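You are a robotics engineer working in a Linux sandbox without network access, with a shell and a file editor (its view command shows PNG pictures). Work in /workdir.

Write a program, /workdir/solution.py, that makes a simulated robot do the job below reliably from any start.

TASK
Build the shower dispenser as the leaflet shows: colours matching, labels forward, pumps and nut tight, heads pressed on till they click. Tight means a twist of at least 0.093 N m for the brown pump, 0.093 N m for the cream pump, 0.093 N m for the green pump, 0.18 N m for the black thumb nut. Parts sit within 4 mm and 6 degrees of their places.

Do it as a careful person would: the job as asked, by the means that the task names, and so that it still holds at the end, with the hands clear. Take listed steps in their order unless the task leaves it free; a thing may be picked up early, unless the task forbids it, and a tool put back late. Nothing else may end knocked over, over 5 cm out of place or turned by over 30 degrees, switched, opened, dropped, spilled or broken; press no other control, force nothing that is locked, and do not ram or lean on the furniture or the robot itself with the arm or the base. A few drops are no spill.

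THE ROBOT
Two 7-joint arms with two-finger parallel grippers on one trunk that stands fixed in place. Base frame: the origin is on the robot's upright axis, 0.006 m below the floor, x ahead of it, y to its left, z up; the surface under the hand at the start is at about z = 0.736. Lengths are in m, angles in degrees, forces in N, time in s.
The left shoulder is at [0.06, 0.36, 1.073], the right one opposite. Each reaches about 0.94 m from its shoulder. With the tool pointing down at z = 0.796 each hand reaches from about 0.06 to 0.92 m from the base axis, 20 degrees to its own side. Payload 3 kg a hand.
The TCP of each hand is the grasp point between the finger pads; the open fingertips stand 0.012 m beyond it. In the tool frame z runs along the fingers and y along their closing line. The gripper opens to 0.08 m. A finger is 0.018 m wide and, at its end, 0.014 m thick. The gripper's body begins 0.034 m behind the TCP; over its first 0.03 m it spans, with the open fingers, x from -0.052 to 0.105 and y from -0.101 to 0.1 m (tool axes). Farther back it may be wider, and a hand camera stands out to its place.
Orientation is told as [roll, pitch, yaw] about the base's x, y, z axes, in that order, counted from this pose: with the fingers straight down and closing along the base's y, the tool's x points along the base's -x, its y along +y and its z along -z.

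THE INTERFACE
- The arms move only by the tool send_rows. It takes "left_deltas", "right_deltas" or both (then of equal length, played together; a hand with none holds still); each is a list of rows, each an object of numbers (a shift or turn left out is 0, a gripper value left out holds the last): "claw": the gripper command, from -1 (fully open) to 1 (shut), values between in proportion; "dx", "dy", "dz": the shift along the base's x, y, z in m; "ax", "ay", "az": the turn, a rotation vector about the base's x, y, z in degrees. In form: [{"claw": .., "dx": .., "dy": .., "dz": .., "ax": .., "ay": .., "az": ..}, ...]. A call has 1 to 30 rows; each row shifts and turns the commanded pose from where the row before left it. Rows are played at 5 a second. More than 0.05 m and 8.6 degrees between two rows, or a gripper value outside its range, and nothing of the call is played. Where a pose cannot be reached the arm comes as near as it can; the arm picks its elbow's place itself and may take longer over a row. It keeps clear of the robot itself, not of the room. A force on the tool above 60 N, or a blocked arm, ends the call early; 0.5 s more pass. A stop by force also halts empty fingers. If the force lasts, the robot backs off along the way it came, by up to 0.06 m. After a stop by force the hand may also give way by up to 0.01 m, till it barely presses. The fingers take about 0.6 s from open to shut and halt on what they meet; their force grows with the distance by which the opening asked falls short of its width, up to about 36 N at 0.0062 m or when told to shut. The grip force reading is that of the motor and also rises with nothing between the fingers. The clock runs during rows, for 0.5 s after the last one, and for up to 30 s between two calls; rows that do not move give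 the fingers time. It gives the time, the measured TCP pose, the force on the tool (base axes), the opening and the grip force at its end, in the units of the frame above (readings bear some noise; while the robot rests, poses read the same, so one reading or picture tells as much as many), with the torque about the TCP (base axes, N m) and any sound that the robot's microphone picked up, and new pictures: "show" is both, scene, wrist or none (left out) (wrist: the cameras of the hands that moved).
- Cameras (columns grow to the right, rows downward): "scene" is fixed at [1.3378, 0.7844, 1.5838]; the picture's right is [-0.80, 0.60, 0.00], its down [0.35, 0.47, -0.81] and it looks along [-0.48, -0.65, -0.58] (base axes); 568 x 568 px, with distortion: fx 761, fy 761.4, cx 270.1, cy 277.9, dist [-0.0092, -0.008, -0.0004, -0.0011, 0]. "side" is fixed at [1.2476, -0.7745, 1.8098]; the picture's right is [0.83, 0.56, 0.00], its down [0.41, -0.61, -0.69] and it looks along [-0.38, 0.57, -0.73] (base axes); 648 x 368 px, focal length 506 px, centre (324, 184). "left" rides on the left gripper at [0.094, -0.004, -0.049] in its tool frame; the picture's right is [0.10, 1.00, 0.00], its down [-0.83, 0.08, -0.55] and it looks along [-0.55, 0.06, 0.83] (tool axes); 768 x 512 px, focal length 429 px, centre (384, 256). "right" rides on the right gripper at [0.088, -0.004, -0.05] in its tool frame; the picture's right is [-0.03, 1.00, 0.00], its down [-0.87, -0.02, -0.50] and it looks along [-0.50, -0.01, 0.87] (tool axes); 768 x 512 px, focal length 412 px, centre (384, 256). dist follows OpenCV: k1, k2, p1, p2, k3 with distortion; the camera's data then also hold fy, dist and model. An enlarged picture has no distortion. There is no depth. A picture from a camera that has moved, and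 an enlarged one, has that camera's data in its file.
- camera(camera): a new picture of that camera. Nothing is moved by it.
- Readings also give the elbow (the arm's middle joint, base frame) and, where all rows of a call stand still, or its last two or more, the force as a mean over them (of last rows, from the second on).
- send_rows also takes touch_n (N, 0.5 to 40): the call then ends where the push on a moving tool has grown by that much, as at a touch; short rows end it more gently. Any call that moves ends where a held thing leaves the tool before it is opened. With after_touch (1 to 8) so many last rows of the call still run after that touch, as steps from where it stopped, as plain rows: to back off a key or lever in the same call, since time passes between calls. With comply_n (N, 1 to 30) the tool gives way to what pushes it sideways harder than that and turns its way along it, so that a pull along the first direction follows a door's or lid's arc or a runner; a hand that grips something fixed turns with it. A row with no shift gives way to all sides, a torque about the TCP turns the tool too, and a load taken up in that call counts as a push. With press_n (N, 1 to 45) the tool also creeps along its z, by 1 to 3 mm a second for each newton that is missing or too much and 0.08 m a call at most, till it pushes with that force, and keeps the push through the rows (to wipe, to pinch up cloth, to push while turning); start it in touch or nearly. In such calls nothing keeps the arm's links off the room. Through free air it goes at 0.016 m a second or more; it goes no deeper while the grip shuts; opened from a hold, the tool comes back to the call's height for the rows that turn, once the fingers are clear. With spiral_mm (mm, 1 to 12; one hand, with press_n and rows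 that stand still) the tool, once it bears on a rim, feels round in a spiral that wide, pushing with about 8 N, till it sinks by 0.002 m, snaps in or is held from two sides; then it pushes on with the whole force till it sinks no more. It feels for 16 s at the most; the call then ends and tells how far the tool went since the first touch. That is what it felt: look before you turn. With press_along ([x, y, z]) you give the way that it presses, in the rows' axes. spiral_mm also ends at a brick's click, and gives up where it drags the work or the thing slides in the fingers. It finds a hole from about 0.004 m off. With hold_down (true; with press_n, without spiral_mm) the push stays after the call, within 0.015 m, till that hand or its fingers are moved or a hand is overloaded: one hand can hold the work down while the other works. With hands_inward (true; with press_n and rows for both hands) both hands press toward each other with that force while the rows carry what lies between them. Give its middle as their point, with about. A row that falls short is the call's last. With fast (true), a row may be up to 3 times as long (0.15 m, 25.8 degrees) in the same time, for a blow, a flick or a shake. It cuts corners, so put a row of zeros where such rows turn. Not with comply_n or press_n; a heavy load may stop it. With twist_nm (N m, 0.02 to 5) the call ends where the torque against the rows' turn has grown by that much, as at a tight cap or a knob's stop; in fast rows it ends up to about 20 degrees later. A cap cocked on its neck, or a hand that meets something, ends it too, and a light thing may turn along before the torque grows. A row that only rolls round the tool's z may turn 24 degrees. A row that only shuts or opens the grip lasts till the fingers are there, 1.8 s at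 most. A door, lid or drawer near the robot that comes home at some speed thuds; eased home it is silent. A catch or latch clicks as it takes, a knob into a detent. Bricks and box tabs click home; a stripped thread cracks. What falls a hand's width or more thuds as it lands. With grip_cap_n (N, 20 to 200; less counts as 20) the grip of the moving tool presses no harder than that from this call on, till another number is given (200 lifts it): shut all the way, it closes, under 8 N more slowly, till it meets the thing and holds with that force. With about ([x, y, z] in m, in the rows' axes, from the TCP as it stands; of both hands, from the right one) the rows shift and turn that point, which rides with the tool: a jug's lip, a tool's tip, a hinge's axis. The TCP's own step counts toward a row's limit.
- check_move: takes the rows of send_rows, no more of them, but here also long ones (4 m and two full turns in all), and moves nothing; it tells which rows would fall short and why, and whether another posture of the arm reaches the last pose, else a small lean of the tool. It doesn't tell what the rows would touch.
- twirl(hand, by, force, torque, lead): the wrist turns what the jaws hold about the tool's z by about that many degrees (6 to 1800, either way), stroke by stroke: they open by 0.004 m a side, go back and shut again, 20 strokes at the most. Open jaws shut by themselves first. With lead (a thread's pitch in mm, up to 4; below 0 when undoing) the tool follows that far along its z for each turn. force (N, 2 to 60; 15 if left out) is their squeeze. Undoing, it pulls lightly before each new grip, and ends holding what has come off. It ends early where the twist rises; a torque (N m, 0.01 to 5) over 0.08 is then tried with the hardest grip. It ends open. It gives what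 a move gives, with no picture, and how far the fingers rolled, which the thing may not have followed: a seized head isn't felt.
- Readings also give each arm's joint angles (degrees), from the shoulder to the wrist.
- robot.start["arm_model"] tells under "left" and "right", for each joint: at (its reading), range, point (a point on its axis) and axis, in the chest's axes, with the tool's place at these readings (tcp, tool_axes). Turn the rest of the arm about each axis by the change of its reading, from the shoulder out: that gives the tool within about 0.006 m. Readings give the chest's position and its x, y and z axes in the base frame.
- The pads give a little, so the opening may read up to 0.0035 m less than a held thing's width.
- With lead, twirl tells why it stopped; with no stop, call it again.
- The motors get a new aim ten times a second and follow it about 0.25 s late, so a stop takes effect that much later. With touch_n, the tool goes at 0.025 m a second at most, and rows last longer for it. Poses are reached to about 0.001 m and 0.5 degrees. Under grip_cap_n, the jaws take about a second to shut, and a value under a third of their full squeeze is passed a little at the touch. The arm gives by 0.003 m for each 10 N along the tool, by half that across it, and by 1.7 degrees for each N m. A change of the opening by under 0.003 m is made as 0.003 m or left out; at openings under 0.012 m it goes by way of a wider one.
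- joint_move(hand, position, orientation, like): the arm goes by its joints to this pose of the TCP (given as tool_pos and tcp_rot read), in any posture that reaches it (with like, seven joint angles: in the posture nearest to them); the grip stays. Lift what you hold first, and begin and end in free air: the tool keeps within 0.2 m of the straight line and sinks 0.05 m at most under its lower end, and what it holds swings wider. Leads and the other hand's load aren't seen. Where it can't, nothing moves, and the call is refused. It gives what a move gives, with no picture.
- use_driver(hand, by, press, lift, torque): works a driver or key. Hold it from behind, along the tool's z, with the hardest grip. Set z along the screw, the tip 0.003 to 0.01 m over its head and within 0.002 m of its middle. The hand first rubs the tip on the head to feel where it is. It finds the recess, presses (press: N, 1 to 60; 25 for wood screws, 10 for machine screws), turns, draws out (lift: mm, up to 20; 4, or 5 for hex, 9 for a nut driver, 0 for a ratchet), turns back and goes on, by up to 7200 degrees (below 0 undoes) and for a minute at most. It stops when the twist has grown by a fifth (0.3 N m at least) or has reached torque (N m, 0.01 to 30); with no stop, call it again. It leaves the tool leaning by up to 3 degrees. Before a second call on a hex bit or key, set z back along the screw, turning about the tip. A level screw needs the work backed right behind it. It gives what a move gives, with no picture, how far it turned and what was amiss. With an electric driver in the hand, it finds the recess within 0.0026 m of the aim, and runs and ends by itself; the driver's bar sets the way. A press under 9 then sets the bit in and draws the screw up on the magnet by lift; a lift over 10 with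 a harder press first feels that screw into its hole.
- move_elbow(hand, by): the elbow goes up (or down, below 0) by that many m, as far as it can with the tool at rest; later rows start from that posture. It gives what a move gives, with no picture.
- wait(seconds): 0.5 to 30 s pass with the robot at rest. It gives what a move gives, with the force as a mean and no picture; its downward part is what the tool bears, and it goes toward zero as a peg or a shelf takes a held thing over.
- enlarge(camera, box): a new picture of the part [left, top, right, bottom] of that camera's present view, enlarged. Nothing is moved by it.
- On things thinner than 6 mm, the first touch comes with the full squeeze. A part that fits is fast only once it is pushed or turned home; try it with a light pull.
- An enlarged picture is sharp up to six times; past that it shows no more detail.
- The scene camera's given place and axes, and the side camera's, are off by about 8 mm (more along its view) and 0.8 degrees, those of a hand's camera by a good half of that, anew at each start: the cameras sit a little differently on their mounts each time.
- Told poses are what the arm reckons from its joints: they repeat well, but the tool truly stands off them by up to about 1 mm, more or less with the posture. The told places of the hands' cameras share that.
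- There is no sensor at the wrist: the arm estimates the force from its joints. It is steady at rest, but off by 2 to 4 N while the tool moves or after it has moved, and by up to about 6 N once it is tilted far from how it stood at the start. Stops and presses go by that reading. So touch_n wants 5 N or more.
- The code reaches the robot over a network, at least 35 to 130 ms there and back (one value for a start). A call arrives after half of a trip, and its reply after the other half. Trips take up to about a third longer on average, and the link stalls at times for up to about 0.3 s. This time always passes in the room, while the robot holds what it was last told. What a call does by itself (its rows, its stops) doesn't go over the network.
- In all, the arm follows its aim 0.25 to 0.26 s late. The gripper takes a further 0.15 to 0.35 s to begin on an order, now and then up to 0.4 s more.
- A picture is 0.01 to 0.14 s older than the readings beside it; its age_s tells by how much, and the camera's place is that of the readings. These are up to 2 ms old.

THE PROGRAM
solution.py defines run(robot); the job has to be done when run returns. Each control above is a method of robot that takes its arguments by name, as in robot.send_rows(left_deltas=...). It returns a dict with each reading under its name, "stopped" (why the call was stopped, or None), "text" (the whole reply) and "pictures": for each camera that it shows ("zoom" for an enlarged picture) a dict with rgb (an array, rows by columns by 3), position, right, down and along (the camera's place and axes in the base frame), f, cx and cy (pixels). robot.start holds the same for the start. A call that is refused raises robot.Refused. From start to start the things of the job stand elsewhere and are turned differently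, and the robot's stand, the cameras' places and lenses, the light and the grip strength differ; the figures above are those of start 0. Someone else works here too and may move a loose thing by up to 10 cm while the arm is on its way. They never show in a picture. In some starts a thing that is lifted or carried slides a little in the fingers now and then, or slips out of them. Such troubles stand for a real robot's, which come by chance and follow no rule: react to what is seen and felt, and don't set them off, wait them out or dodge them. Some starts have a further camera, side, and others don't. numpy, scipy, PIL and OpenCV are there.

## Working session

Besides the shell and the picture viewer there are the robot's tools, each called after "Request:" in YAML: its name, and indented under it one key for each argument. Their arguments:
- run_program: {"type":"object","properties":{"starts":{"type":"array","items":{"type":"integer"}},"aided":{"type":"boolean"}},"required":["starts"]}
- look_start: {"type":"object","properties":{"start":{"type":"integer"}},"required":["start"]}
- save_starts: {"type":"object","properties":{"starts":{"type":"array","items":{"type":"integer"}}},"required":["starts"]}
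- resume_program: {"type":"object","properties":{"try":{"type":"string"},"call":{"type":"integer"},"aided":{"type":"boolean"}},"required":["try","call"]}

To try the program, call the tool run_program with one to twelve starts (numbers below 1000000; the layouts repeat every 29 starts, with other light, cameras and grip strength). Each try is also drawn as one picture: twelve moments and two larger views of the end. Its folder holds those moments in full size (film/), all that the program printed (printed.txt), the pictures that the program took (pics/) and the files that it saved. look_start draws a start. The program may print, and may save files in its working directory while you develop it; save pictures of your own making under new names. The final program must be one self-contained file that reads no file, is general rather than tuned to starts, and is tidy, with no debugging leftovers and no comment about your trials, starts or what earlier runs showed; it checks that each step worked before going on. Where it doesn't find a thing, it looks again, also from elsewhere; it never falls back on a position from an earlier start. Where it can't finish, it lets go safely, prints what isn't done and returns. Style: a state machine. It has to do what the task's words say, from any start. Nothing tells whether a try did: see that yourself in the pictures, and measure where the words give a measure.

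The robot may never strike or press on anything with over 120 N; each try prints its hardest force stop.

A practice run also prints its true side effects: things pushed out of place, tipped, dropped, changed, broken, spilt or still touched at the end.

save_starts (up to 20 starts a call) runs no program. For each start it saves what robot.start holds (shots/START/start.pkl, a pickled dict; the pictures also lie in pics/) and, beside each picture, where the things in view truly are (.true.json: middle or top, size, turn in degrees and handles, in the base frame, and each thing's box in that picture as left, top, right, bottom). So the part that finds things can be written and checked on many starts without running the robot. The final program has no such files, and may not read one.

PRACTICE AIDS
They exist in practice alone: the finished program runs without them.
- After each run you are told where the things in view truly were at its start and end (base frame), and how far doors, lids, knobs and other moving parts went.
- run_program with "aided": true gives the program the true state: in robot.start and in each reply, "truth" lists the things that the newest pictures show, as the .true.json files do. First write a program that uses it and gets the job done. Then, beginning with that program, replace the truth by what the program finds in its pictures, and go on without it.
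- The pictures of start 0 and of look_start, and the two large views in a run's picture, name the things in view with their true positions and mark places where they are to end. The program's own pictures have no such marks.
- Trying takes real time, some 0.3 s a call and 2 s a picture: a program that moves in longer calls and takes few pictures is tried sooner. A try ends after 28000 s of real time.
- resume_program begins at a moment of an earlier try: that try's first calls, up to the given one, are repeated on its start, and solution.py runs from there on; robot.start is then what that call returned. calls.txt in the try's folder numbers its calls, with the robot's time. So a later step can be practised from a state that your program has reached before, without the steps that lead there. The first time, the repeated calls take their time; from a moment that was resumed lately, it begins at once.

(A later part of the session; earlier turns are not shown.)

Request:
run_program:
  starts: [15,16,17,4,8,9,1,14]
  aided: true

```text
start 15: the program ran to its end; ended at 1489 s after 691 calls; force stops 0; side effects: none; picture: runs/032_start15/film.png
truly, at the start (base frame, m): brown dispenser bottle middle [0.477, -0.346, 0.749], turned -1.0 degrees; cream dispenser bottle middle [0.621, -0.45, 0.768], turned 3.0 degrees; green dispenser bottle middle [0.557, -0.138, 0.781], turned -102.0 degrees; lock plate middle [0.828, -0.223, 0.743], turned 157.0 degrees; brown pump middle [0.621, 0.181, 0.748], turned -63.0 degrees; cream pump middle [0.526, 0.099, 0.74], turned 136.0 degrees; green pump middle [0.584, 0.235, 0.793], turned -85.0 degrees; black thumb nut middle [0.793, 0.176, 0.742], turned 150.0 degrees; brown pump head middle [0.792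, 0.085, 0.744], turned 130.0 degrees; cream pump head middle [0.756, -0.035, 0.744], turned -41.0 degrees; green pump head middle [0.659, 0.092, 0.744], turned 151.0 degrees; shower dispenser leaflet middle [0.37, 0.003, 0.854], turned 94.0 degrees; dispenser holder middle [0.649, -0.064, 0.795], turned 93.0 degrees; dispenser work board middle [0.679, -0.062, 0.765], turned 93.0 degrees
truly, at the end (base frame, m): brown dispenser bottle middle [0.663, -0.126, 0.789], turned 92.0 degrees; cream dispenser bottle middle [0.66, -0.064, 0.789], turned 91.0 degrees; green dispenser bottle middle [0.657, -0.001, 0.789], turned 91.0 degrees; lock plate middle [0.642, -0.064, 0.849], turned 92.0 degrees; brown pump middle [0.663, -0.126, 0.812], turned -85.0 degrees; cream pump middle [0.66, -0.064, 0.812], turned 98.0 degrees; green pump middle [0.657, -0.001, 0.812], turned -63.0 degrees; black thumb nut middle [0.612, -0.066, 0.851], turned -165.0 degrees; brown pump head middle [0.676, -0.126, 0.867], turned 90.0 degrees; cream pump head middle [0.673, -0.063, 0.867], turned 93.0 degrees; green pump head middle [0.671, 0.0, 0.867], turned 92.0 degrees
The dispenser is built.
END t=1489 real 2301

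start 16: the program ran to its end; ended at 1515 s after 719 calls; force stops 0; side effects: none; picture: runs/032_start16/film.png
truly, at the start (base frame, m): brown dispenser bottle middle [0.537, -0.483, 0.786], turned -93.0 degrees; cream dispenser bottle middle [0.398, -0.45, 0.777], turned 59.0 degrees; green dispenser bottle middle [0.505, -0.417, 0.786], turned -91.0 degrees; lock plate middle [0.678, -0.446, 0.748], turned 77.0 degrees; brown pump middle [0.82, -0.166, 0.747], turned 25.0 degrees; cream pump middle [0.556, -0.127, 0.754], turned 18.0 degrees; green pump middle [0.558, 0.109, 0.746], turned 138.0 degrees; black thumb nut middle [0.874, -0.078, 0.74], turned 139.0 degrees; brown pump head middle [0.554, 0.014, 0.743], turned -28.0 degrees; cream pump head middle [0.661, -0.081, 0.75], turned 120.0 degrees; green pump head middle [0.679, 0.02, 0.75], turned 147.0 degrees; shower dispenser leaflet middle [0.371, -0.173, 0.861], turned 80.0 degrees; dispenser holder middle [0.63, -0.231, 0.8], turned 79.0 degrees; dispenser work board middle [0.659, -0.237, 0.771], turned 79.0 degrees
truly, at the end (base frame, m): brown dispenser bottle middle [0.619, -0.291, 0.793], turned 69.0 degrees; cream dispenser bottle middle [0.64, -0.233, 0.793], turned 69.0 degrees; green dispenser bottle middle [0.662, -0.176, 0.793], turned 70.0 degrees; lock plate middle [0.624, -0.227, 0.852], turned 69.0 degrees; brown pump middle [0.619, -0.291, 0.816], turned -146.0 degrees; cream pump middle [0.64, -0.233, 0.816], turned 160.0 degrees; green pump middle [0.662, -0.176, 0.816], turned -154.0 degrees; black thumb nut middle [0.597, -0.218, 0.854], turned -8.0 degrees; brown pump head middle [0.631, -0.295, 0.869], turned 70.0 degrees; cream pump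 head middle [0.652, -0.238, 0.869], turned 69.0 degrees; green pump head middle [0.674, -0.181, 0.869], turned 70.0 degrees
Trouble: the green pump does not go into its place
The dispenser is built.
END t=1515 real 2385

start 17: the program ran to its end; ended at 1459 s after 661 calls; force stops 0; side effects: none; picture: runs/032_start17/film.png
truly, at the start (base frame, m): brown dispenser bottle middle [0.554, -0.373, 0.789], turned 127.0 degrees; cream dispenser bottle middle [0.392, -0.439, 0.78], turned 22.0 degrees; green dispenser bottle middle [0.798, -0.174, 0.789], turned 109.0 degrees; lock plate middle [0.794, -0.364, 0.75], turned 58.0 degrees; brown pump middle [0.763, 0.104, 0.757], turned 19.0 degrees; cream pump middle [0.634, -0.012, 0.802], turned 33.0 degrees; green pump middle [0.572, 0.041, 0.757], turned 135.0 degrees; black thumb nut middle [0.852, 0.093, 0.75], turned 148.0 degrees; brown pump head middle [0.578, -0.032, 0.752], turned -119.0 degrees; cream pump head middle [0.771, -0.095, 0.752], turned -98.0 degrees; green pump head middle [0.731, 0.024, 0.752], turned -109.0 degrees; shower dispenser leaflet middle [0.405, -0.151, 0.87], turned 85.0 degrees; dispenser holder middle [0.673, -0.198, 0.804], turned 86.0 degrees; dispenser work board middle [0.704, -0.2, 0.773], turned 86.0 degrees
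truly, at the end (base frame, m): brown dispenser bottle middle [0.68, -0.262, 0.797], turned 85.0 degrees; cream dispenser bottle middle [0.684, -0.199, 0.797], turned 84.0 degrees; green dispenser bottle middle [0.689, -0.135, 0.797], turned 84.0 degrees; lock plate middle [0.666, -0.199, 0.858], turned 86.0 degrees; brown pump middle [0.68, -0.262, 0.82], turned 156.0 degrees; cream pump middle [0.684, -0.199, 0.82], turned -96.0 degrees; green pump middle [0.689, -0.135, 0.82], turned -34.0 degrees; black thumb nut middle [0.636, -0.196, 0.86], turned -20.0 degrees; brown pump head middle [0.693, -0.263, 0.876], turned 87.0 degrees; cream pump head middle [0.698, -0.199, 0.876], turned 87.0 degrees; green pump head middle [0.702, -0.136, 0.876], turned 86.0 degrees
Trouble: the cream bottle does not go into its place
Trouble: the fingers did not get the green pump
The dispenser is built.
END t=1459 real 2450

start 4: the program ran to its end; ended at 2028 s after 1060 calls; force stops 0; side effects: none; picture: runs/032_start4/film.png
truly, at the start (base frame, m): brown dispenser bottle middle [0.658, -0.274, 0.752], turned -56.0 degrees; cream dispenser bottle middle [0.824, -0.356, 0.78], turned 41.0 degrees; green dispenser bottle middle [0.768, -0.124, 0.785], turned 94.0 degrees; lock plate middle [0.895, -0.214, 0.745], turned -79.0 degrees; brown pump middle [0.78, 0.222, 0.751], turned 39.0 degrees; cream pump middle [0.576, 0.199, 0.742], turned -156.0 degrees; green pump middle [0.846, 0.179, 0.751], turned -140.0 degrees; black thumb nut middle [0.816, 0.346, 0.745], turned -164.0 degrees; brown pump head middle [0.567, 0.282, 0.739], turned -77.0 degrees; cream pump head middle [0.841, 0.074, 0.747], turned -3.0 degrees; green pump head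 middle [0.63, -0.098, 0.74], turned -34.0 degrees; shower dispenser leaflet middle [0.499, -0.019, 0.863], turned 101.0 degrees; dispenser holder middle [0.753, 0.03, 0.799], turned 101.0 degrees; dispenser work board middle [0.784, 0.036, 0.769], turned 101.0 degrees
truly, at the end (base frame, m): brown dispenser bottle middle [0.776, -0.031, 0.792], turned 99.0 degrees; cream dispenser bottle middle [0.763, 0.032, 0.792], turned 100.0 degrees; green dispenser bottle middle [0.752, 0.095, 0.792], turned 101.0 degrees; lock plate middle [0.745, 0.029, 0.854], turned 100.0 degrees; brown pump middle [0.776, -0.031, 0.816], turned 139.0 degrees; cream pump middle [0.763, 0.032, 0.816], turned -137.0 degrees; green pump middle [0.752, 0.095, 0.816], turned 7.0 degrees; black thumb nut middle [0.716, 0.023, 0.857], turned -3.0 degrees; brown pump head middle [0.789, -0.029, 0.873], turned 101.0 degrees; cream pump head middle [0.777, 0.035, 0.873], turned 104.0 degrees; green pump head middle [0.765, 0.097, 0.873], turned 101.0 degrees
Trouble: the cream bottle does not go into its place
Trouble: the cream bottle does not go into its place
Trouble: the brown bottle slipped out of the fingers
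The dispenser is built.
END t=2028 real 3129

start 8: the program ran to its end; ended at 1432 s after 654 calls; force stops 0; side effects: none; picture: runs/032_start8/film.png
truly, at the start (base frame, m): brown dispenser bottle middle [0.767, 0.29, 0.779], turned 114.0 degrees; cream dispenser bottle middle [0.788, -0.044, 0.779], turned 45.0 degrees; green dispenser bottle middle [0.725, 0.208, 0.779], turned 55.0 degrees; lock plate middle [0.6, 0.263, 0.739], turned 91.0 degrees; brown pump middle [0.568, -0.064, 0.746], turned -69.0 degrees; cream pump middle [0.622, -0.189, 0.746], turned 59.0 degrees; green pump middle [0.595, -0.325, 0.746], turned -24.0 degrees; black thumb nut middle [0.533, -0.219, 0.739], turned -1.0 degrees; brown pump head middle [0.785, -0.123, 0.74], turned 95.0 degrees; cream pump head middle [0.656, -0.3, 0.74], turned 105.0 degrees; green pump head middle [0.76, -0.321, 0.74], turned 124.0 degrees; dispenser work board middle [0.653, -0.033, 0.763], turned -94.0 degrees; dispenser holder middle [0.685, -0.036, 0.794], turned -94.0 degrees; blue pyjama top middle [0.764, 0.518, 0.757], its own corners (two of the hem, then the upper outer ends) [[0.763, 0.439, 0.727], [0.76, 0.511, 0.727], [0.866, 0.56, 0.727], [0.684, 0.469, 0.727]], the middle of its top edge [0.793, 0.6, 0.731], 21% lying open; pyjama basket middle [0.773, 0.514, 0.763], turned -4.0 degrees
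truly, at the end (base frame, m): brown dispenser bottle middle [0.678, 0.03, 0.787], turned -95.0 degrees; cream dispenser bottle middle [0.674, -0.035, 0.787], turned -96.0 degrees; green dispenser bottle middle [0.668, -0.1, 0.787], turned -97.0 degrees; lock plate middle [0.692, -0.038, 0.85], turned -94.0 degrees; brown pump middle [0.678, 0.03, 0.812], turned 131.0 degrees; cream pump middle [0.674, -0.035, 0.812], turned -160.0 degrees; green pump middle [0.668, -0.1, 0.812], turned -17.0 degrees; black thumb nut middle [0.723, -0.039, 0.853], turned 54.0 degrees; brown pump head middle [0.664, 0.031, 0.869], turned -96.0 degrees; cream pump head middle [0.66, -0.034, 0.869], turned -94.0 degrees; green pump head middle [0.73, -0.27, 0.74], turned 130.0 degrees
Trouble: the green head is not where it was
Trouble: there is no clear way to move the green head
Trouble: there is no clear way to move the green head
Trouble: there is no clear way to move the green head
Trouble: there is no clear way to move the green head
Trouble: there is no clear way to move the green head
Not done: green head
END t=1432 real 2288

start 9: the program ran to its end; ended at 1423 s after 609 calls; force stops 0; side effects: none; picture: runs/032_start9/film.png
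truly, at the start (base frame, m): brown dispenser bottle middle [0.644, -0.394, 0.792], turned 63.0 degrees; cream dispenser bottle middle [0.639, -0.518, 0.792], turned 25.0 degrees; green dispenser bottle middle [0.601, -0.33, 0.792], turned -76.0 degrees; lock plate middle [0.783, -0.483, 0.753], turned -15.0 degrees; brown pump middle [0.748, 0.073, 0.761], turned 161.0 degrees; cream pump middle [0.66, 0.007, 0.761], turned 179.0 degrees; green pump middle [0.629, 0.136, 0.805], turned 87.0 degrees; black thumb nut middle [0.81, 0.084, 0.753], turned -103.0 degrees; brown pump head middle [0.851, -0.119, 0.747], turned -73.0 degrees; cream pump head middle [0.563, 0.146, 0.754], turned 128.0 degrees; green pump head middle [0.732, 0.011, 0.755], turned -86.0 degrees; shower dispenser leaflet middle [0.427, -0.172, 0.879], turned 91.0 degrees; dispenser holder middle [0.675, -0.169, 0.807], turned 89.0 degrees; dispenser work board middle [0.706, -0.17, 0.776], turned 89.0 degrees
truly, at the end (base frame, m): brown dispenser bottle middle [0.685, -0.232, 0.8], turned 89.0 degrees; cream dispenser bottle middle [0.686, -0.17, 0.8], turned 88.0 degrees; green dispenser bottle middle [0.688, -0.107, 0.8], turned 90.0 degrees; lock plate middle [0.667, -0.169, 0.861], turned 89.0 degrees; brown pump middle [0.685, -0.232, 0.823], turned -99.0 degrees; cream pump middle [0.686, -0.17, 0.823], turned -148.0 degrees; green pump middle [0.688, -0.107, 0.823], turned 26.0 degrees; black thumb nut middle [0.638, -0.169, 0.863], turned 36.0 degrees; brown pump head middle [0.699, -0.232, 0.879], turned 89.0 degrees; cream pump head middle [0.699, -0.171, 0.879], turned 88.0 degrees; green pump head middle [0.701, -0.107, 0.879], turned 89.0 degrees
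Trouble: the black nut is not where it was
The dispenser is built.
END t=1423 real 2228

start 1: the program ran to its end; ended at 1129 s after 494 calls; force stops 0; side effects: none; picture: runs/032_start1/film.png
truly, at the start (base frame, m): brown dispenser bottle middle [0.654, -0.174, 0.791], turned -39.0 degrees; cream dispenser bottle middle [0.738, -0.399, 0.782], turned 109.0 degrees; green dispenser bottle middle [0.65, -0.252, 0.791], turned 155.0 degrees; lock plate middle [0.898, -0.101, 0.75], turned 177.0 degrees; brown pump middle [0.565, 0.224, 0.76], turned -135.0 degrees; cream pump middle [0.544, 0.138, 0.752], turned -47.0 degrees; green pump middle [0.637, 0.229, 0.76], turned 62.0 degrees; black thumb nut middle [0.842, 0.208, 0.744], turned -146.0 degrees; brown pump head middle [0.515, 0.273, 0.746], turned -75.0 degrees; cream pump head middle [0.732, 0.11, 0.754], turned 75.0 degrees; green pump head middle [0.758, 0.013, 0.754], turned 144.0 degrees; shower dispenser leaflet middle [0.413, -0.036, 0.869], turned 94.0 degrees; dispenser holder middle [0.672, -0.016, 0.805], turned 94.0 degrees; dispenser work board middle [0.702, -0.014, 0.775], turned 94.0 degrees
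truly, at the end (base frame, m): brown dispenser bottle middle [0.691, -0.077, 0.798], turned 92.0 degrees; cream dispenser bottle middle [0.686, -0.015, 0.798], turned 91.0 degrees; green dispenser bottle middle [0.682, 0.046, 0.798], turned 92.0 degrees; lock plate middle [0.938, -0.156, 0.749], turned 161.0 degrees; brown pump middle [0.691, -0.077, 0.821], turned -131.0 degrees; cream pump middle [0.686, -0.015, 0.821], turned -41.0 degrees; green pump middle [0.682, 0.046, 0.821], turned 52.0 degrees; black thumb nut middle [0.842, 0.208, 0.744], turned -146.0 degrees; brown pump head middle [0.515, 0.273, 0.746], turned -75.0 degrees; cream pump head middle [0.735, 0.11, 0.754], turned 75.0 degrees; green pump head middle [0.768, 0.296, 0.754], turned 150.0 degrees
Trouble: the fingers did not get the steel plate
Trouble: there is no clear way to move the cream pump
Trouble: there is no clear way to move the cream pump
Trouble: there is no clear way to move the cream pump
Trouble: there is no clear way to move the cream pump
Trouble: there is no clear way to move the steel plate
Not done: steel plate, black nut, brown head, cream head, green head
END t=1129 real 1638

start 14: the program ran to its end; ended at 1474 s after 679 calls; force stops 0; side effects: none; picture: runs/032_start14/film.png
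truly, at the start (base frame, m): brown dispenser bottle middle [0.619, -0.179, 0.778], turned -100.0 degrees; cream dispenser bottle middle [0.564, -0.349, 0.778], turned -104.0 degrees; green dispenser bottle middle [0.581, -0.243, 0.778], turned 163.0 degrees; lock plate middle [0.878, -0.053, 0.737], turned -62.0 degrees; brown pump middle [0.658, 0.246, 0.791], turned -121.0 degrees; cream pump middle [0.732, 0.171, 0.746], turned 137.0 degrees; green pump middle [0.57, 0.255, 0.735], turned -153.0 degrees; black thumb nut middle [0.858, 0.296, 0.738], turned 139.0 degrees; brown pump head middle [0.857, 0.094, 0.74], turned 70.0 degrees; cream pump head middle [0.733, 0.295, 0.74], turned -57.0 degrees; green pump head middle [0.614, 0.199, 0.74], turned 7.0 degrees; dispenser holder middle [0.69, -0.008, 0.793], turned 85.0 degrees; shower dispenser leaflet middle [0.433, -0.029, 0.849], turned 83.0 degrees; dispenser work board middle [0.722, -0.01, 0.762], turned 85.0 degrees
truly, at the end (base frame, m): brown dispenser bottle middle [0.696, -0.074, 0.786], turned 86.0 degrees; cream dispenser bottle middle [0.702, -0.009, 0.786], turned 84.0 degrees; green dispenser bottle middle [0.707, 0.055, 0.786], turned 85.0 degrees; lock plate middle [0.682, -0.007, 0.848], turned 84.0 degrees; brown pump middle [0.696, -0.074, 0.81], turned -55.0 degrees; cream pump middle [0.702, -0.009, 0.81], turned 93.0 degrees; green pump middle [0.707, 0.055, 0.81], turned 8.0 degrees; black thumb nut middle [0.653, -0.005, 0.851], turned -69.0 degrees; brown pump head middle [0.71, -0.075, 0.867], turned 85.0 degrees; cream pump head middle [0.716, -0.01, 0.867], turned 86.0 degrees; green pump head middle [0.721, 0.054, 0.867], turned 85.0 degrees
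The dispenser is built.
END t=1474 real 2331
```

```bash
cd /workdir; python tools/lg.py 032_start1 -q | cut -c1-150; python tools/lg.py 032_start1 -v | grep -B14 -A8 'did not get'
```

```text
4 PLAN spl spot right lean 35 w 2.0 cost 5.1 [ 57. -22. 18.]
6 Trouble: the fingers did not get the steel plate
16 Trouble: there is no clear way to move the cream pump
21 Trouble: there is no clear way to move the cream pump
26 Trouble: there is no clear way to move the cream pump
31 Trouble: there is no clear way to move the cream pump
36 PLAN ghe spot left lean 0 w 24.0 cost 1.2 [ 0. 0. 16.]
49 PLAN gbo seat right lean 0 w 21.5 cost 0.7 [ 0. 0. 96.]
55 INSER gbo misfit 0.3 1.3 0.3 False pecks 1
62 PLAN bbo seat right lean 0 w 21.5 cost 0.7 [ 0. 0. 96.]
68 INSER bbo misfit 0.6 1.0 0.1 False pecks 1
75 PLAN cbo seat right lean 0 w 21.5 cost 0.6 [ 0. 0. 96.]
81 INSER cbo misfit 0.3 1.2 0.3 False pecks 1
88 PLAN bpu spot left lean 100 w 11.2 cost 5.1 [ 0. 3. -13.]
99 PLAN bpu seat right lean 40 w 29.5 cost 2.3 [ 0. 3. 12.]
105 INSER bpu misfit 1.4 6.6 0.2 False pecks 1
107 SCREW bpu misfit 1.0 2.5 0.0 cpu 0
113 PLAN gpu rack left lean 90 w 16.8 cost 5.8 [ 7. 19. 8.]
119 INSER gpu misfit 244.5 -1.0 0.1 False pecks 1
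124 PLAN gpu seat left lean 0 w 29.5 cost 0.7 [ 0. 0. 18.]
130 INSER gpu misfit 0.6 6.4 0.1 False pecks 1
132 SCREW gpu misfit 0.7 1.8 0.0 cpu 0
138 PLAN cpu shove left [-10. 59. 0.]
144 PLAN cpu rack left lean 80 w 6.3 cost 7.2 [-1. 3. 43.]
150 INSER cpu misfit 305.1 -18.1 0.2 False pecks 1
155 PLAN cpu seat left lean 0 w 29.5 cost 0.8 [ 0. 0. 18.]
161 INSER cpu misfit 0.6 6.1 0.2 False pecks 1
163 SCREW cpu misfit 1.2 0.4 0.0 cpu 0
170 Trouble: there is no clear way to move the steel plate
176 Trouble: there is no clear way to move the steel plate
182 Trouble: there is no clear way to move the steel plate
188 Trouble: there is no clear way to move the steel plate
192 Not done: steel plate, black nut, brown head, cream head, green head
192 END t=1129 real 1638
2 INSPE spl tilt 3.4/3 err [ 0. -0.4 0. ] yaw 0.4
4 PLAN spl spot right lean 35 w 2.0 cost 5.1 [ 57. -22. 18.]
5 #33 r  {w: 14.0} z 0.8654 F [1.1, -1.6, 2.2] w 14.0 g 0.0  |
5 #37 r  {w: 14.0} z 0.8057 F [0.7, 0.0, 2.1] w 14.0 g 0.0  |
5 APPRO spl tilt 3.4/3 err [-39. 53.6 1. ] yaw 16.4 cpu 0
6 #39 r [26.2, -2.0, -42.5] {touch_n: 7} z 0.7627 F [0.6, -0.2, 1.5] w 14.0 g 0.2  |
6 #40 r  {w: 0.0} z 0.7624 F [0.7, -0.1, 1.6] w 0.0 g 36.4  |
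6 #41 r  {w: 14.0} z 0.7624 F [0.6, -0.3, 1.5] w 14.0 g 0.0  |
6 Trouble: the fingers did not get the steel plate
7 #42 r [-26.2, 2.0, 42.5] {touch_n: 20} z 0.8049 F [-0.1, 0.1, 1.6] w 14.0 g 0.0  |
9 INSPE spl tilt 3.0/3 err [-0.1 -1.3 0.4] yaw -0.3
11 INSPE spl tilt 2.6/3 err [ 0.3 -0.9 0. ] yaw -0.3
14 INSPE cpu tilt 90.3/90 err [ 1. -0.4 -0.6] yaw -90.1
16 Trouble: there is no clear way to move the cream pump
19 INSPE cpu tilt 90.0/90 err [ 0.6 -0. -0.7] yaw -90.2
21 Trouble: there is no clear way to move the cream pump
24 INSPE cpu tilt 90.2/90 err [ 0.9 -0.3 -0.2] yaw -90.2
```

```bash
cd /workdir; ls; wc -l src/*; cat tools/build.py; ls dev; ls -d runs/* 2>/dev/null | tail -30
```

```text
LIMIT
cache
dev
pics
runs
shots
solution.py
src
src_old
start0
tools
v
      0 src/__pycache__
    277 src/a_geometry.py
    123 src/b_models.py
    408 src/c_vision.py
    359 src/d_scene.py
    453 src/e_arm.py
    453 src/f_plan.py
    475 src/g_job.py
   2548 total
import glob,sys,re
parts=[re.sub(r'\Afrom \w+ import \*\n','',open(f).read()).strip('\n') for f in sorted(glob.glob('/workdir/src/[a-z]_*.py'))]
s='\n\n\n'.join(parts)+'\n'
if 'dev' in sys.argv: s+='\n\n'+open('/workdir/dev/dj.py').read()
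open('/workdir/solution.py','w').write(s); print(len(s.splitlines()),'lines')
__pycache__
dims.py
dj.py
exp.py
harness.py
kin0.py
mv.py
rp.py
sv.py
t1.py
t10.py
t11.py
t12.py
t13.py
t14.py
t15.py
t16.py
t17.py
t18.py
t19.py
t2.py
t20.py
t21.py
t3.py
t30.py
t31.py
t32.py
t33.py
t34.py
t35.py
t36.py
t37.py
t38.py
t39.py
t4.py
t40.py
t41.py
t42.py
t43.py
t44.py
t45.py
t46.py
t47.py
t48.py
t49.py
t5.py
t50.py
t51.py
t6.py
t7.py
t8.py
t9.py
top.py
runs/021_start28
runs/022_start28
runs/023_start28
runs/024_start0
runs/024_start2
runs/025_start0
runs/025_start2
runs/026_start2
runs/027_start0
runs/027_start1
runs/027_start2
runs/027_start3
runs/028_start1
runs/028_start3
runs/028_start4
runs/028_start7
runs/029_start4
runs/030_start14
runs/030_start28
runs/030_start3
runs/030_start7
runs/031_start0
runs/032_start1
runs/032_start14
runs/032_start15
runs/032_start16
runs/032_start17
runs/032_start4
runs/032_start8
runs/032_start9wc: src/__pycache__: Is a directory
```

```bash
cd /workdir; cat src/a_geometry.py src/b_models.py
```

```text
import copy
import itertools
import re
import warnings
from dataclasses import dataclass, replace
from functools import cache, cached_property

import cv2
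import numpy as np
from scipy import ndimage, special
from scipy.spatial import ConvexHull, cKDTree
from scipy.spatial.transform import Rotation

MM = 0.001
X, Y, Z = np.eye(3)
ALL_ROUND, SQUARE = np.arange(0, 360, 10), (0, 90, 180, 270)
HANDS = ("left", "right")
COLOURS = ("brown", "cream", "green")
STEPS = ("bottle", "pump", "plate", "nut", "head")


# ---------------------------------------------------------------- poses

def unit(v):
    v = np.asarray(v, float)
    return v / np.maximum(np.linalg.norm(v, axis=-1, keepdims=True), 1e-12)


def norm(v):
    return np.linalg.norm(v, axis=-1)


def angle(a, b):
    """The angle between directions, in degrees."""
    return np.degrees(np.arccos(np.clip((unit(a) * unit(b)).sum(-1), -1, 1)))


def pose(rotation=np.eye(3), position=(0, 0, 0)):
    rotation, position = np.asarray(rotation), np.asarray(position)
    out = np.zeros(np.broadcast_shapes(rotation.shape[:-2], position.shape[:-1]) + (4, 4))
    out[..., :3, :3], out[..., :3, 3], out[..., 3, 3] = rotation, position, 1
    return out


def shift(vector):
    return pose(position=vector)


def turn(axis, degrees):
    vector = np.radians(np.asarray(degrees, float))[..., None] * unit(axis)
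    return pose(Rotation.from_rotvec(vector).as_matrix())


def about(point, motion):
    """The same motion, taken about this point instead of the origin."""
    return shift(point) @ motion @ shift(-np.asarray(point))


def swing(a, b):
    """The shortest turn that takes direction a to direction b."""
    axis = np.cross(a, b)
    return turn(axis if norm(axis) > 1e-9 else np.cross(a, [0.3, 0.5, 0.7]), angle(a, b))


def frame(z, y, position=(0, 0, 0)):
    """A pose with this z axis and its y axis as near to y as can be."""
    z, x = np.broadcast_arrays(unit(z), unit(np.cross(y, z)))
    return pose(np.stack([x, np.cross(z, x), z], -1), position)


def inverse(T):
    back = np.swapaxes(T[..., :3, :3], -1, -2)
    return pose(back, -(back @ T[..., :3, 3:])[..., 0])


def apply(T, points):
    points = np.asarray(points, float)
    if points.ndim == 1:
        return T[..., :3, :3] @ points + T[..., :3, 3]
    return points @ np.swapaxes(T[..., :3, :3], -1, -2) + T[..., None, :3, 3]


def nudged(T, step):
    """T shifted by step[:3] and turned about its own origin by the rotation vector step[3:]."""
    step = np.asarray(step)
    return pose(Rotation.from_rotvec(step[..., 3:6]).as_matrix() @ T[..., :3, :3], T[..., :3, 3] + step[..., :3])


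def difference(A, B):
    """The step with which nudged() takes A to B."""
    spin = Rotation.from_matrix(B[..., :3, :3] @ np.swapaxes(A[..., :3, :3], -1, -2)).as_rotvec()
    return np.concatenate([B[..., :3, 3] - A[..., :3, 3], spin], -1)


def apart(A, B, metres, degrees):
    """How far apart two poses are, where a shift of so many metres or a turn of so many degrees counts as one."""
    return norm(difference(A, B) / np.repeat([metres, np.radians(degrees)], 3))


def line(A, B, metres, degrees):
    """Poses on the straight way from A (left out) to B, at most so far apart."""
    step = difference(A, B)
    count = int(max(norm(step[:3]) / metres, np.degrees(norm(step[3:])) / degrees)) + 1
    return nudged(A, np.linspace(0, 1, count + 1)[1:, None] * step)


def along(ways, step=0.012):
    """Offsets along ways that lead from zero through their corners."""
    corners = np.concatenate([np.zeros_like(ways[..., :1, :]), ways], -2)
    legs = [np.linspace(a, b, int(norm(b - a).max(initial=0) / step) + 2)[1:]
            for a, b in itertools.pairwise(np.moveaxis(corners, -2, 0))]
    return np.concatenate([corners[None, ..., 0, :]] + legs)


def tilt(T):
    return angle(T[..., :3, 2], Z)


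def heading(direction):
    return np.degrees(np.arctan2(direction[..., 1], direction[..., 0]))


def compass(degrees):
    a = np.radians(degrees)
    return np.stack([np.cos(a), np.sin(a), np.zeros_like(a)], -1)


def wrap(degrees, period=360):
    return (degrees + period / 2) % period - period / 2


# ---------------------------------------------------------------- shapes

def box(xs, ys, zs):
    return np.array(list(itertools.product(xs, ys, zs)), float)


def ring(radius, z, x=0.0, y=0.0, sides=32):
    return radius * compass(np.arange(sides) * 360 / sides) + [x, y, z]


def lathe(profile, x=0.0, y=0.0, sides=32):
    return np.vstack([ring(radius, z, x, y, sides) for radius, z in profile])


def oblong(half_x, half_y, z, radius=0.0, x=0.0, y=0.0):
    """The outline of a level rectangle with rounded corners."""
    arcs = []
    for k, (sx, sy) in enumerate([(1, 1), (-1, 1), (-1, -1), (1, -1)]):
        arc = radius * compass(90 * k + np.linspace(0, 90, 5 if radius else 1))
        arcs.append(arc + [x + sx * (half_x - radius), y + sy * (half_y - radius), z])
    return np.vstack(arcs)


def thinned(points, grain):
    return points[np.unique(np.round(points / grain), axis=0, return_index=True)[1]]


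class Shape:
    """Convex solids, given by their corners, and outlines drawn on their faces (holes, print).

    Sizes come in millimetres and are multiplied by scale. The shape keeps samples of its edges,
    to be compared with pictures, and of its skin, to keep the robot clear of it.
    """

    def __init__(self, solids, marks=(), scale=1.0, spacing=2.0, grain=2.5):
        self.solids, self.planes, self.grain = [], [], grain * MM
        self._triangles = []
        edges = []
        for corners in solids:
            edges += self._add_solid(np.asarray(corners) * MM * scale)
        for outline, normal in marks:
            outline = np.asarray(outline) * MM * scale
            edges += [(a, b, normal, normal, True) for a, b in zip(outline, np.roll(outline, 1, 0))]
        self._sample_edges(edges, spacing * MM * scale)
        self.corners = np.vstack(self.solids or self.points)
        self.middle = (self.corners.min(0) + self.corners.max(0)) / 2
        self.radius = norm(self.corners - self.middle).max()

    def _add_solid(self, corners):
        hull = ConvexHull(corners)
        self.solids.append(corners[hull.vertices])
        self.planes.append(np.unique(hull.equations.round(6), axis=0))
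        self._triangles += list(corners[hull.simplices])
        normals, edges = hull.equations[:, :3], {}
        for face, (triangle, neighbours) in enumerate(zip(hull.simplices, hull.neighbors)):
            for k, other in enumerate(neighbours):
                bend = normals[face] @ normals[other]
                if face < other and bend < 0.99999:
                    a, b = sorted((triangle[k - 1], triangle[k - 2]))
                    edges[a, b] = (corners[a], corners[b], normals[face], normals[other], bend < 0.5)
        return [edges[key] for key in sorted(edges)]

    def _sample_edges(self, edges, spacing):
        a, b, one, two, sharp = (np.array(column) for column in zip(*edges))
        counts = np.maximum(np.round(norm(b - a) / spacing), 1).astype(int)
        edge = np.repeat(np.arange(len(a)), counts)
        along = np.concatenate([(np.arange(n) + 0.5) / n for n in counts])
        points = a[edge] + along[:, None] * (b - a)[edge]
        bare = np.ones(len(points), bool)
        for out, back in ((one[edge], two[edge]), (two[edge], one[edge])):
            probe = points + 0.2 * MM * out - 0.05 * MM * back
            for planes in self.planes:
                bare &= (probe @ planes[:, :3].T + planes[:, 3]).max(1) > 0
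        edge = edge[bare]
        self.points, self.tangents, self.sharp = points[bare], unit(b - a)[edge], sharp[edge]
        self.one, self.two = one[edge], two[edge]
        self.lengths = (norm(b - a) / counts / spacing)[edge]

    @cached_property
    def skin(self):
        points = []
        for triangle in self._triangles:
            sides = norm(np.roll(triangle, 1, 0) - np.roll(triangle, 2, 0))
            tip, a, b = np.roll(triangle, -sides.argmin(), 0)
            base = np.linspace(a, b, int(1.5 * sides.min() / self.grain) + 2)
            points.append(np.linspace(base, tip, int(1.5 * sides.max() / self.grain) + 2).reshape(-1, 3))
        points = np.vstack([self.corners, self.points[self.sharp]] + points)
        return thinned(points, self.grain)

    @cached_property
    def rough_skin(self):
        return thinned(self.skin, np.clip(np.sqrt(len(self.skin) / 500), 1, 2.2) * self.grain)

    def outline(self, eyes):
        """Which edge samples show from each eye, leaving aside what hides them."""
        one, two = (eyes @ normals.T > (normals * self.points).sum(1) for normals in (self.one, self.two))
        return (one != two) | (self.sharp & one)

    def hides(self, points, eye, swell=0.0):
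        """Which points this shape, grown by swell, hides from eye."""
        sight = eye - points
        reach = norm(sight)
        sight = sight / reach[:, None]
        hidden = np.zeros(len(points), bool)
        for corners, planes in zip(self.solids, self.planes):
            middle = corners.mean(0)
            near = ~hidden & (norm(np.cross(middle - points, sight)) < norm(corners - middle).max() + 2 * swell)
            if near.any():
                height = points[near] @ planes[:, :3].T + planes[:, 3] - swell + 0.05 * MM
                rate = sight[near] @ planes[:, :3].T + 1e-12
                crossing = -height / rate
                enter = np.where(rate < 0, crossing, 0).max(1).clip(0)
                leave = np.where(rate > 0, crossing, np.inf).min(1)
                hidden[near] = enter < np.minimum(leave, reach[near])
        return hidden


class Body:
    """A shape at a place."""

    def __init__(self, shape, place=None):
        self.shape, self.pose = shape, place

    @property
    def middle(self):
        return apply(self.pose, self.shape.middle)

    def move(self, step, riders=()):
        """Nudges the body, and with it the bodies that ride on it."""
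        motion = about(self.pose[:3, 3], nudged(np.eye(4), step))
        for body in (self, *riders):
            body.pose = motion @ body.pose

    def hides(self, points, eye, swell=0.0):
        if norm(np.cross(self.middle - eye, unit(points - eye))).min(initial=9) > self.shape.radius + swell:
            return np.zeros(len(points), bool)
        back = inverse(self.pose)
        return self.shape.hides(apply(back, points), apply(back, eye), swell)

    def clearances(self, points, most):
        """How far each point is outside the body, counted up to most; below zero inside it."""
        local, gaps = apply(inverse(self.pose), points), np.full(points.shape[:-1], most)
        for corners, planes in zip(self.shape.solids, self.shape.planes):
            near = ((local > corners.min(0) - most) & (local < corners.max(0) + most)).all(-1)
            gaps[near] = np.minimum(gaps[near], (local[near] @ planes[:, :3].T + planes[:, 3]).max(1))
        return gaps
from a_geometry import *
# ---------------------------------------------------------------- the kit

# Proportions of the kit in millimetres. Its true size, like every place, is measured anew at each start.
# The fixture (board, holder and rack) has its origin on the board under the holder's middle,
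# x along the row of pockets towards the rack, and y to the back.
BOARD_X, BOARD_Y, BOARD_DEPTH = (-347.5, 347.5), (-170.8, 110.5), 8.8
POCKETS = np.array([(x, -11.4, 7.0) for x in (-62, 0, 62)])
POCKET_RIM, TAG_Y = 41.8, -39.5
POST = np.array([0, 35.6, 104.2])
STUD_TOP = 119.7
RACK_HOLES = np.array([(238.6 + x, 49.6, 69.1) for x in (-60, 0, 60)])
BOTTLE_HALF, SHOULDER, MOUTH = 22.5, 80.1, 91.7
LABEL_ROWS = (51.3, 57.4, 62.0)  # the name, and the blank rows under and over it
COLLAR_RADIUS, COLLAR, BOSS_TOP, STEM_TOP, TUBE_END = 14.86, 16.9, 25.1, 42.9, -65.8
HEAD_RADIUS, HEAD = 12.05, 18.6
NUT_RADIUS, NUT = 11.6, 15.0
PLATE_HALF, PLATE_BACK, PLATE, LIP_Y, LIP = 89.3, 60.0, 2.0, -22.2, 15.3
SEAT_HEIGHTS = {"bottle": 0.0, "pump": 80.8, "head": 113.9}
PUMP_PERCH = 7.0  # how far above its seat a pump rests before it is screwed home


def rod(a, b, radius):
    a, b = np.array(a, float), np.array(b, float)
    return apply(frame(b - a, X, a), lathe([(radius, 0), (radius, norm(b - a))], sides=12))


def board_shape(scale):
    return Shape([box(BOARD_X, BOARD_Y, (-BOARD_DEPTH, 0))], scale=scale, spacing=8)


def bench_pieces():
    """The solids and marks of the board with its rack."""
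    rack_x, rack_y, rack_z = RACK_HOLES[1]
    across = (rack_y - 21.5, rack_y + 21.5)
    solids = [box(BOARD_X, BOARD_Y, (-BOARD_DEPTH, 0)),
              box((rack_x - 88, rack_x + 88), across, (rack_z - 7, rack_z)),
              box((rack_x - 88, rack_x - 81), across, (0, rack_z - 7)),
              box((rack_x + 81, rack_x + 88), across, (0, rack_z - 7))]
    return solids, [(ring(7.55, z, x, y, 16), Z) for x, y, z in RACK_HOLES]


def holder_pieces():
    row = POCKETS[1, 1]
    solids = [np.vstack([oblong(103, 51.2, z, 10.6) for z in (0, 6)]),
              box((-91.9, 91.9), (row - 26.6, row + 26.6), (6, POCKET_RIM)),
              lathe([(6.45, 6), (6.45, POST[2])], *POST[:2], sides=24),
              lathe([(2.6, POST[2]), (2.6, STUD_TOP - 0.8), (1.8, STUD_TOP)], *POST[:2], sides=12)]
    return solids, [(oblong(23.45, 23.45, POCKET_RIM, 0, x, y), Z) for x, y, _ in POCKETS]


def fixture_shape(scale):
    return Shape(*(a + b for a, b in zip(bench_pieces(), holder_pieces())), scale, spacing=4)


def stud_shape(scale):
    return Shape(holder_pieces()[0][-1:], [(ring(1.8, STUD_TOP, *POST[:2], 12), Z)], scale, spacing=0.7)


def bottle_shape(scale):
    profile = [(2.3, 0), (0.7, 0.7), (0, 2.3), (0, SHOULDER - 3.6), (1.05, SHOULDER - 1.05), (3.6, SHOULDER)]
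    body = np.vstack([oblong(BOTTLE_HALF - inset, BOTTLE_HALF - inset, z, 6.8 - inset) for inset, z in profile])
    return Shape([body, lathe([(10.8, SHOULDER), (10.8, MOUTH)])], [(ring(8.27, MOUTH), Z)], scale, grain=3)


def pump_shape(scale):
    return Shape([lathe([(COLLAR_RADIUS, 0), (COLLAR_RADIUS, COLLAR - 1.2), (COLLAR_RADIUS - 1.2, COLLAR)]),
                  lathe([(6.55, COLLAR), (6.55, BOSS_TOP - 0.6), (5.95, BOSS_TOP)], sides=20),
                  lathe([(3.15, BOSS_TOP), (3.15, STEM_TOP - 0.5), (2.65, STEM_TOP)], sides=12),
                  lathe([(5.65, 0), (5.65, -14.7), (2.2, -24.2)], sides=20),
                  lathe([(1.9, -24.2), (1.9, TUBE_END)], sides=12)], [(ring(11.6, 0), -Z)], scale)


def head_shape(scale):
    cap = lathe([(HEAD_RADIUS - inset, HEAD - drop) for inset, drop in
                 [(0, HEAD), (0, 2.65), (0.35, 1.3), (1.3, 0.35), (2.65, 0)]])
    nozzle = [rod((0, -11, 14), (0, -33.1, 13.85), 3.15), rod((0, -32.3, 14.15), (0, -36.6, 10.2), 3.15)]
    return Shape([cap] + nozzle, [(ring(3.3, 0, sides=12), -Z)], scale)


def nut_shape(scale):
    bore = [(ring(2.8, NUT, sides=12), Z), (ring(2.8, 0, sides=12), -Z)]
    return Shape([lathe([(NUT_RADIUS, 4.3), (NUT_RADIUS, NUT)]), lathe([(7.5, 0), (7.5, 4.3)])], bore, scale)


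def plate_shape(scale):
    length = (-PLATE_HALF, PLATE_HALF)
    marks = []
    for z, normal in ((PLATE, Z), (0, -Z)):
        marks += [(ring(8.55, z, x, sides=20), normal) for x in POCKETS[:, 0]]
        marks.append((ring(3.63, z, 0, POST[1] - POCKETS[1, 1], 12), normal))
    return Shape([box(length, (LIP_Y + 1, PLATE_BACK), (0, PLATE)), box(length, (LIP_Y - 1, LIP_Y + 1), (0, LIP))],
                 marks, scale, spacing=3, grain=3)


def leaflet_shape(scale):
    profile = ((-87, 2), (-84, 0), (47, 250), (50, 248.5), (92, 0))
    return Shape([[(x, y, z) for x in (-195.5, 195.5) for y, z in profile]], scale=scale, spacing=8, grain=5)


def basket_shape(half_x, half_y, height):
    return Shape([np.vstack([oblong(half_x, half_y, z, 15) for z in (0, height)])], spacing=8, grain=5)


PART_SHAPES = {"plate": plate_shape, "bottle": bottle_shape, "pump": pump_shape, "nut": nut_shape,
               "head": head_shape}


def gripper_shape(width):
    """The fingers, for what they hide in their own camera's pictures."""
    solids = []
    for side in (-1, 1):
        pad = box((-9, 9), (0, 14.5), (-6, 12))
        link = np.vstack([box((-9, 9), (7, 14.5), [-6]), box((-10.5, 10.5), (10, 24.5), (-23, -34))])
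        solids += [(corners + [0, width / MM / 2, 0]) * [1, side, 1] for corners in (pad, link)]
    return Shape(solids)


def fingertip_shape(width):
    """The lines on the fingertips by which a hand's camera is calibrated."""
    lines = [((9.65, -4), (9.65, 7)), ((14.6, -4), (14.6, 7)), ((3, 9.9), (13, 9.9))]
    return Shape([], [([(8.75, side * (width / MM / 2 + y), z) for y, z in ends], X)
                      for ends in lines for side in (-1, 1)], spacing=1)
```

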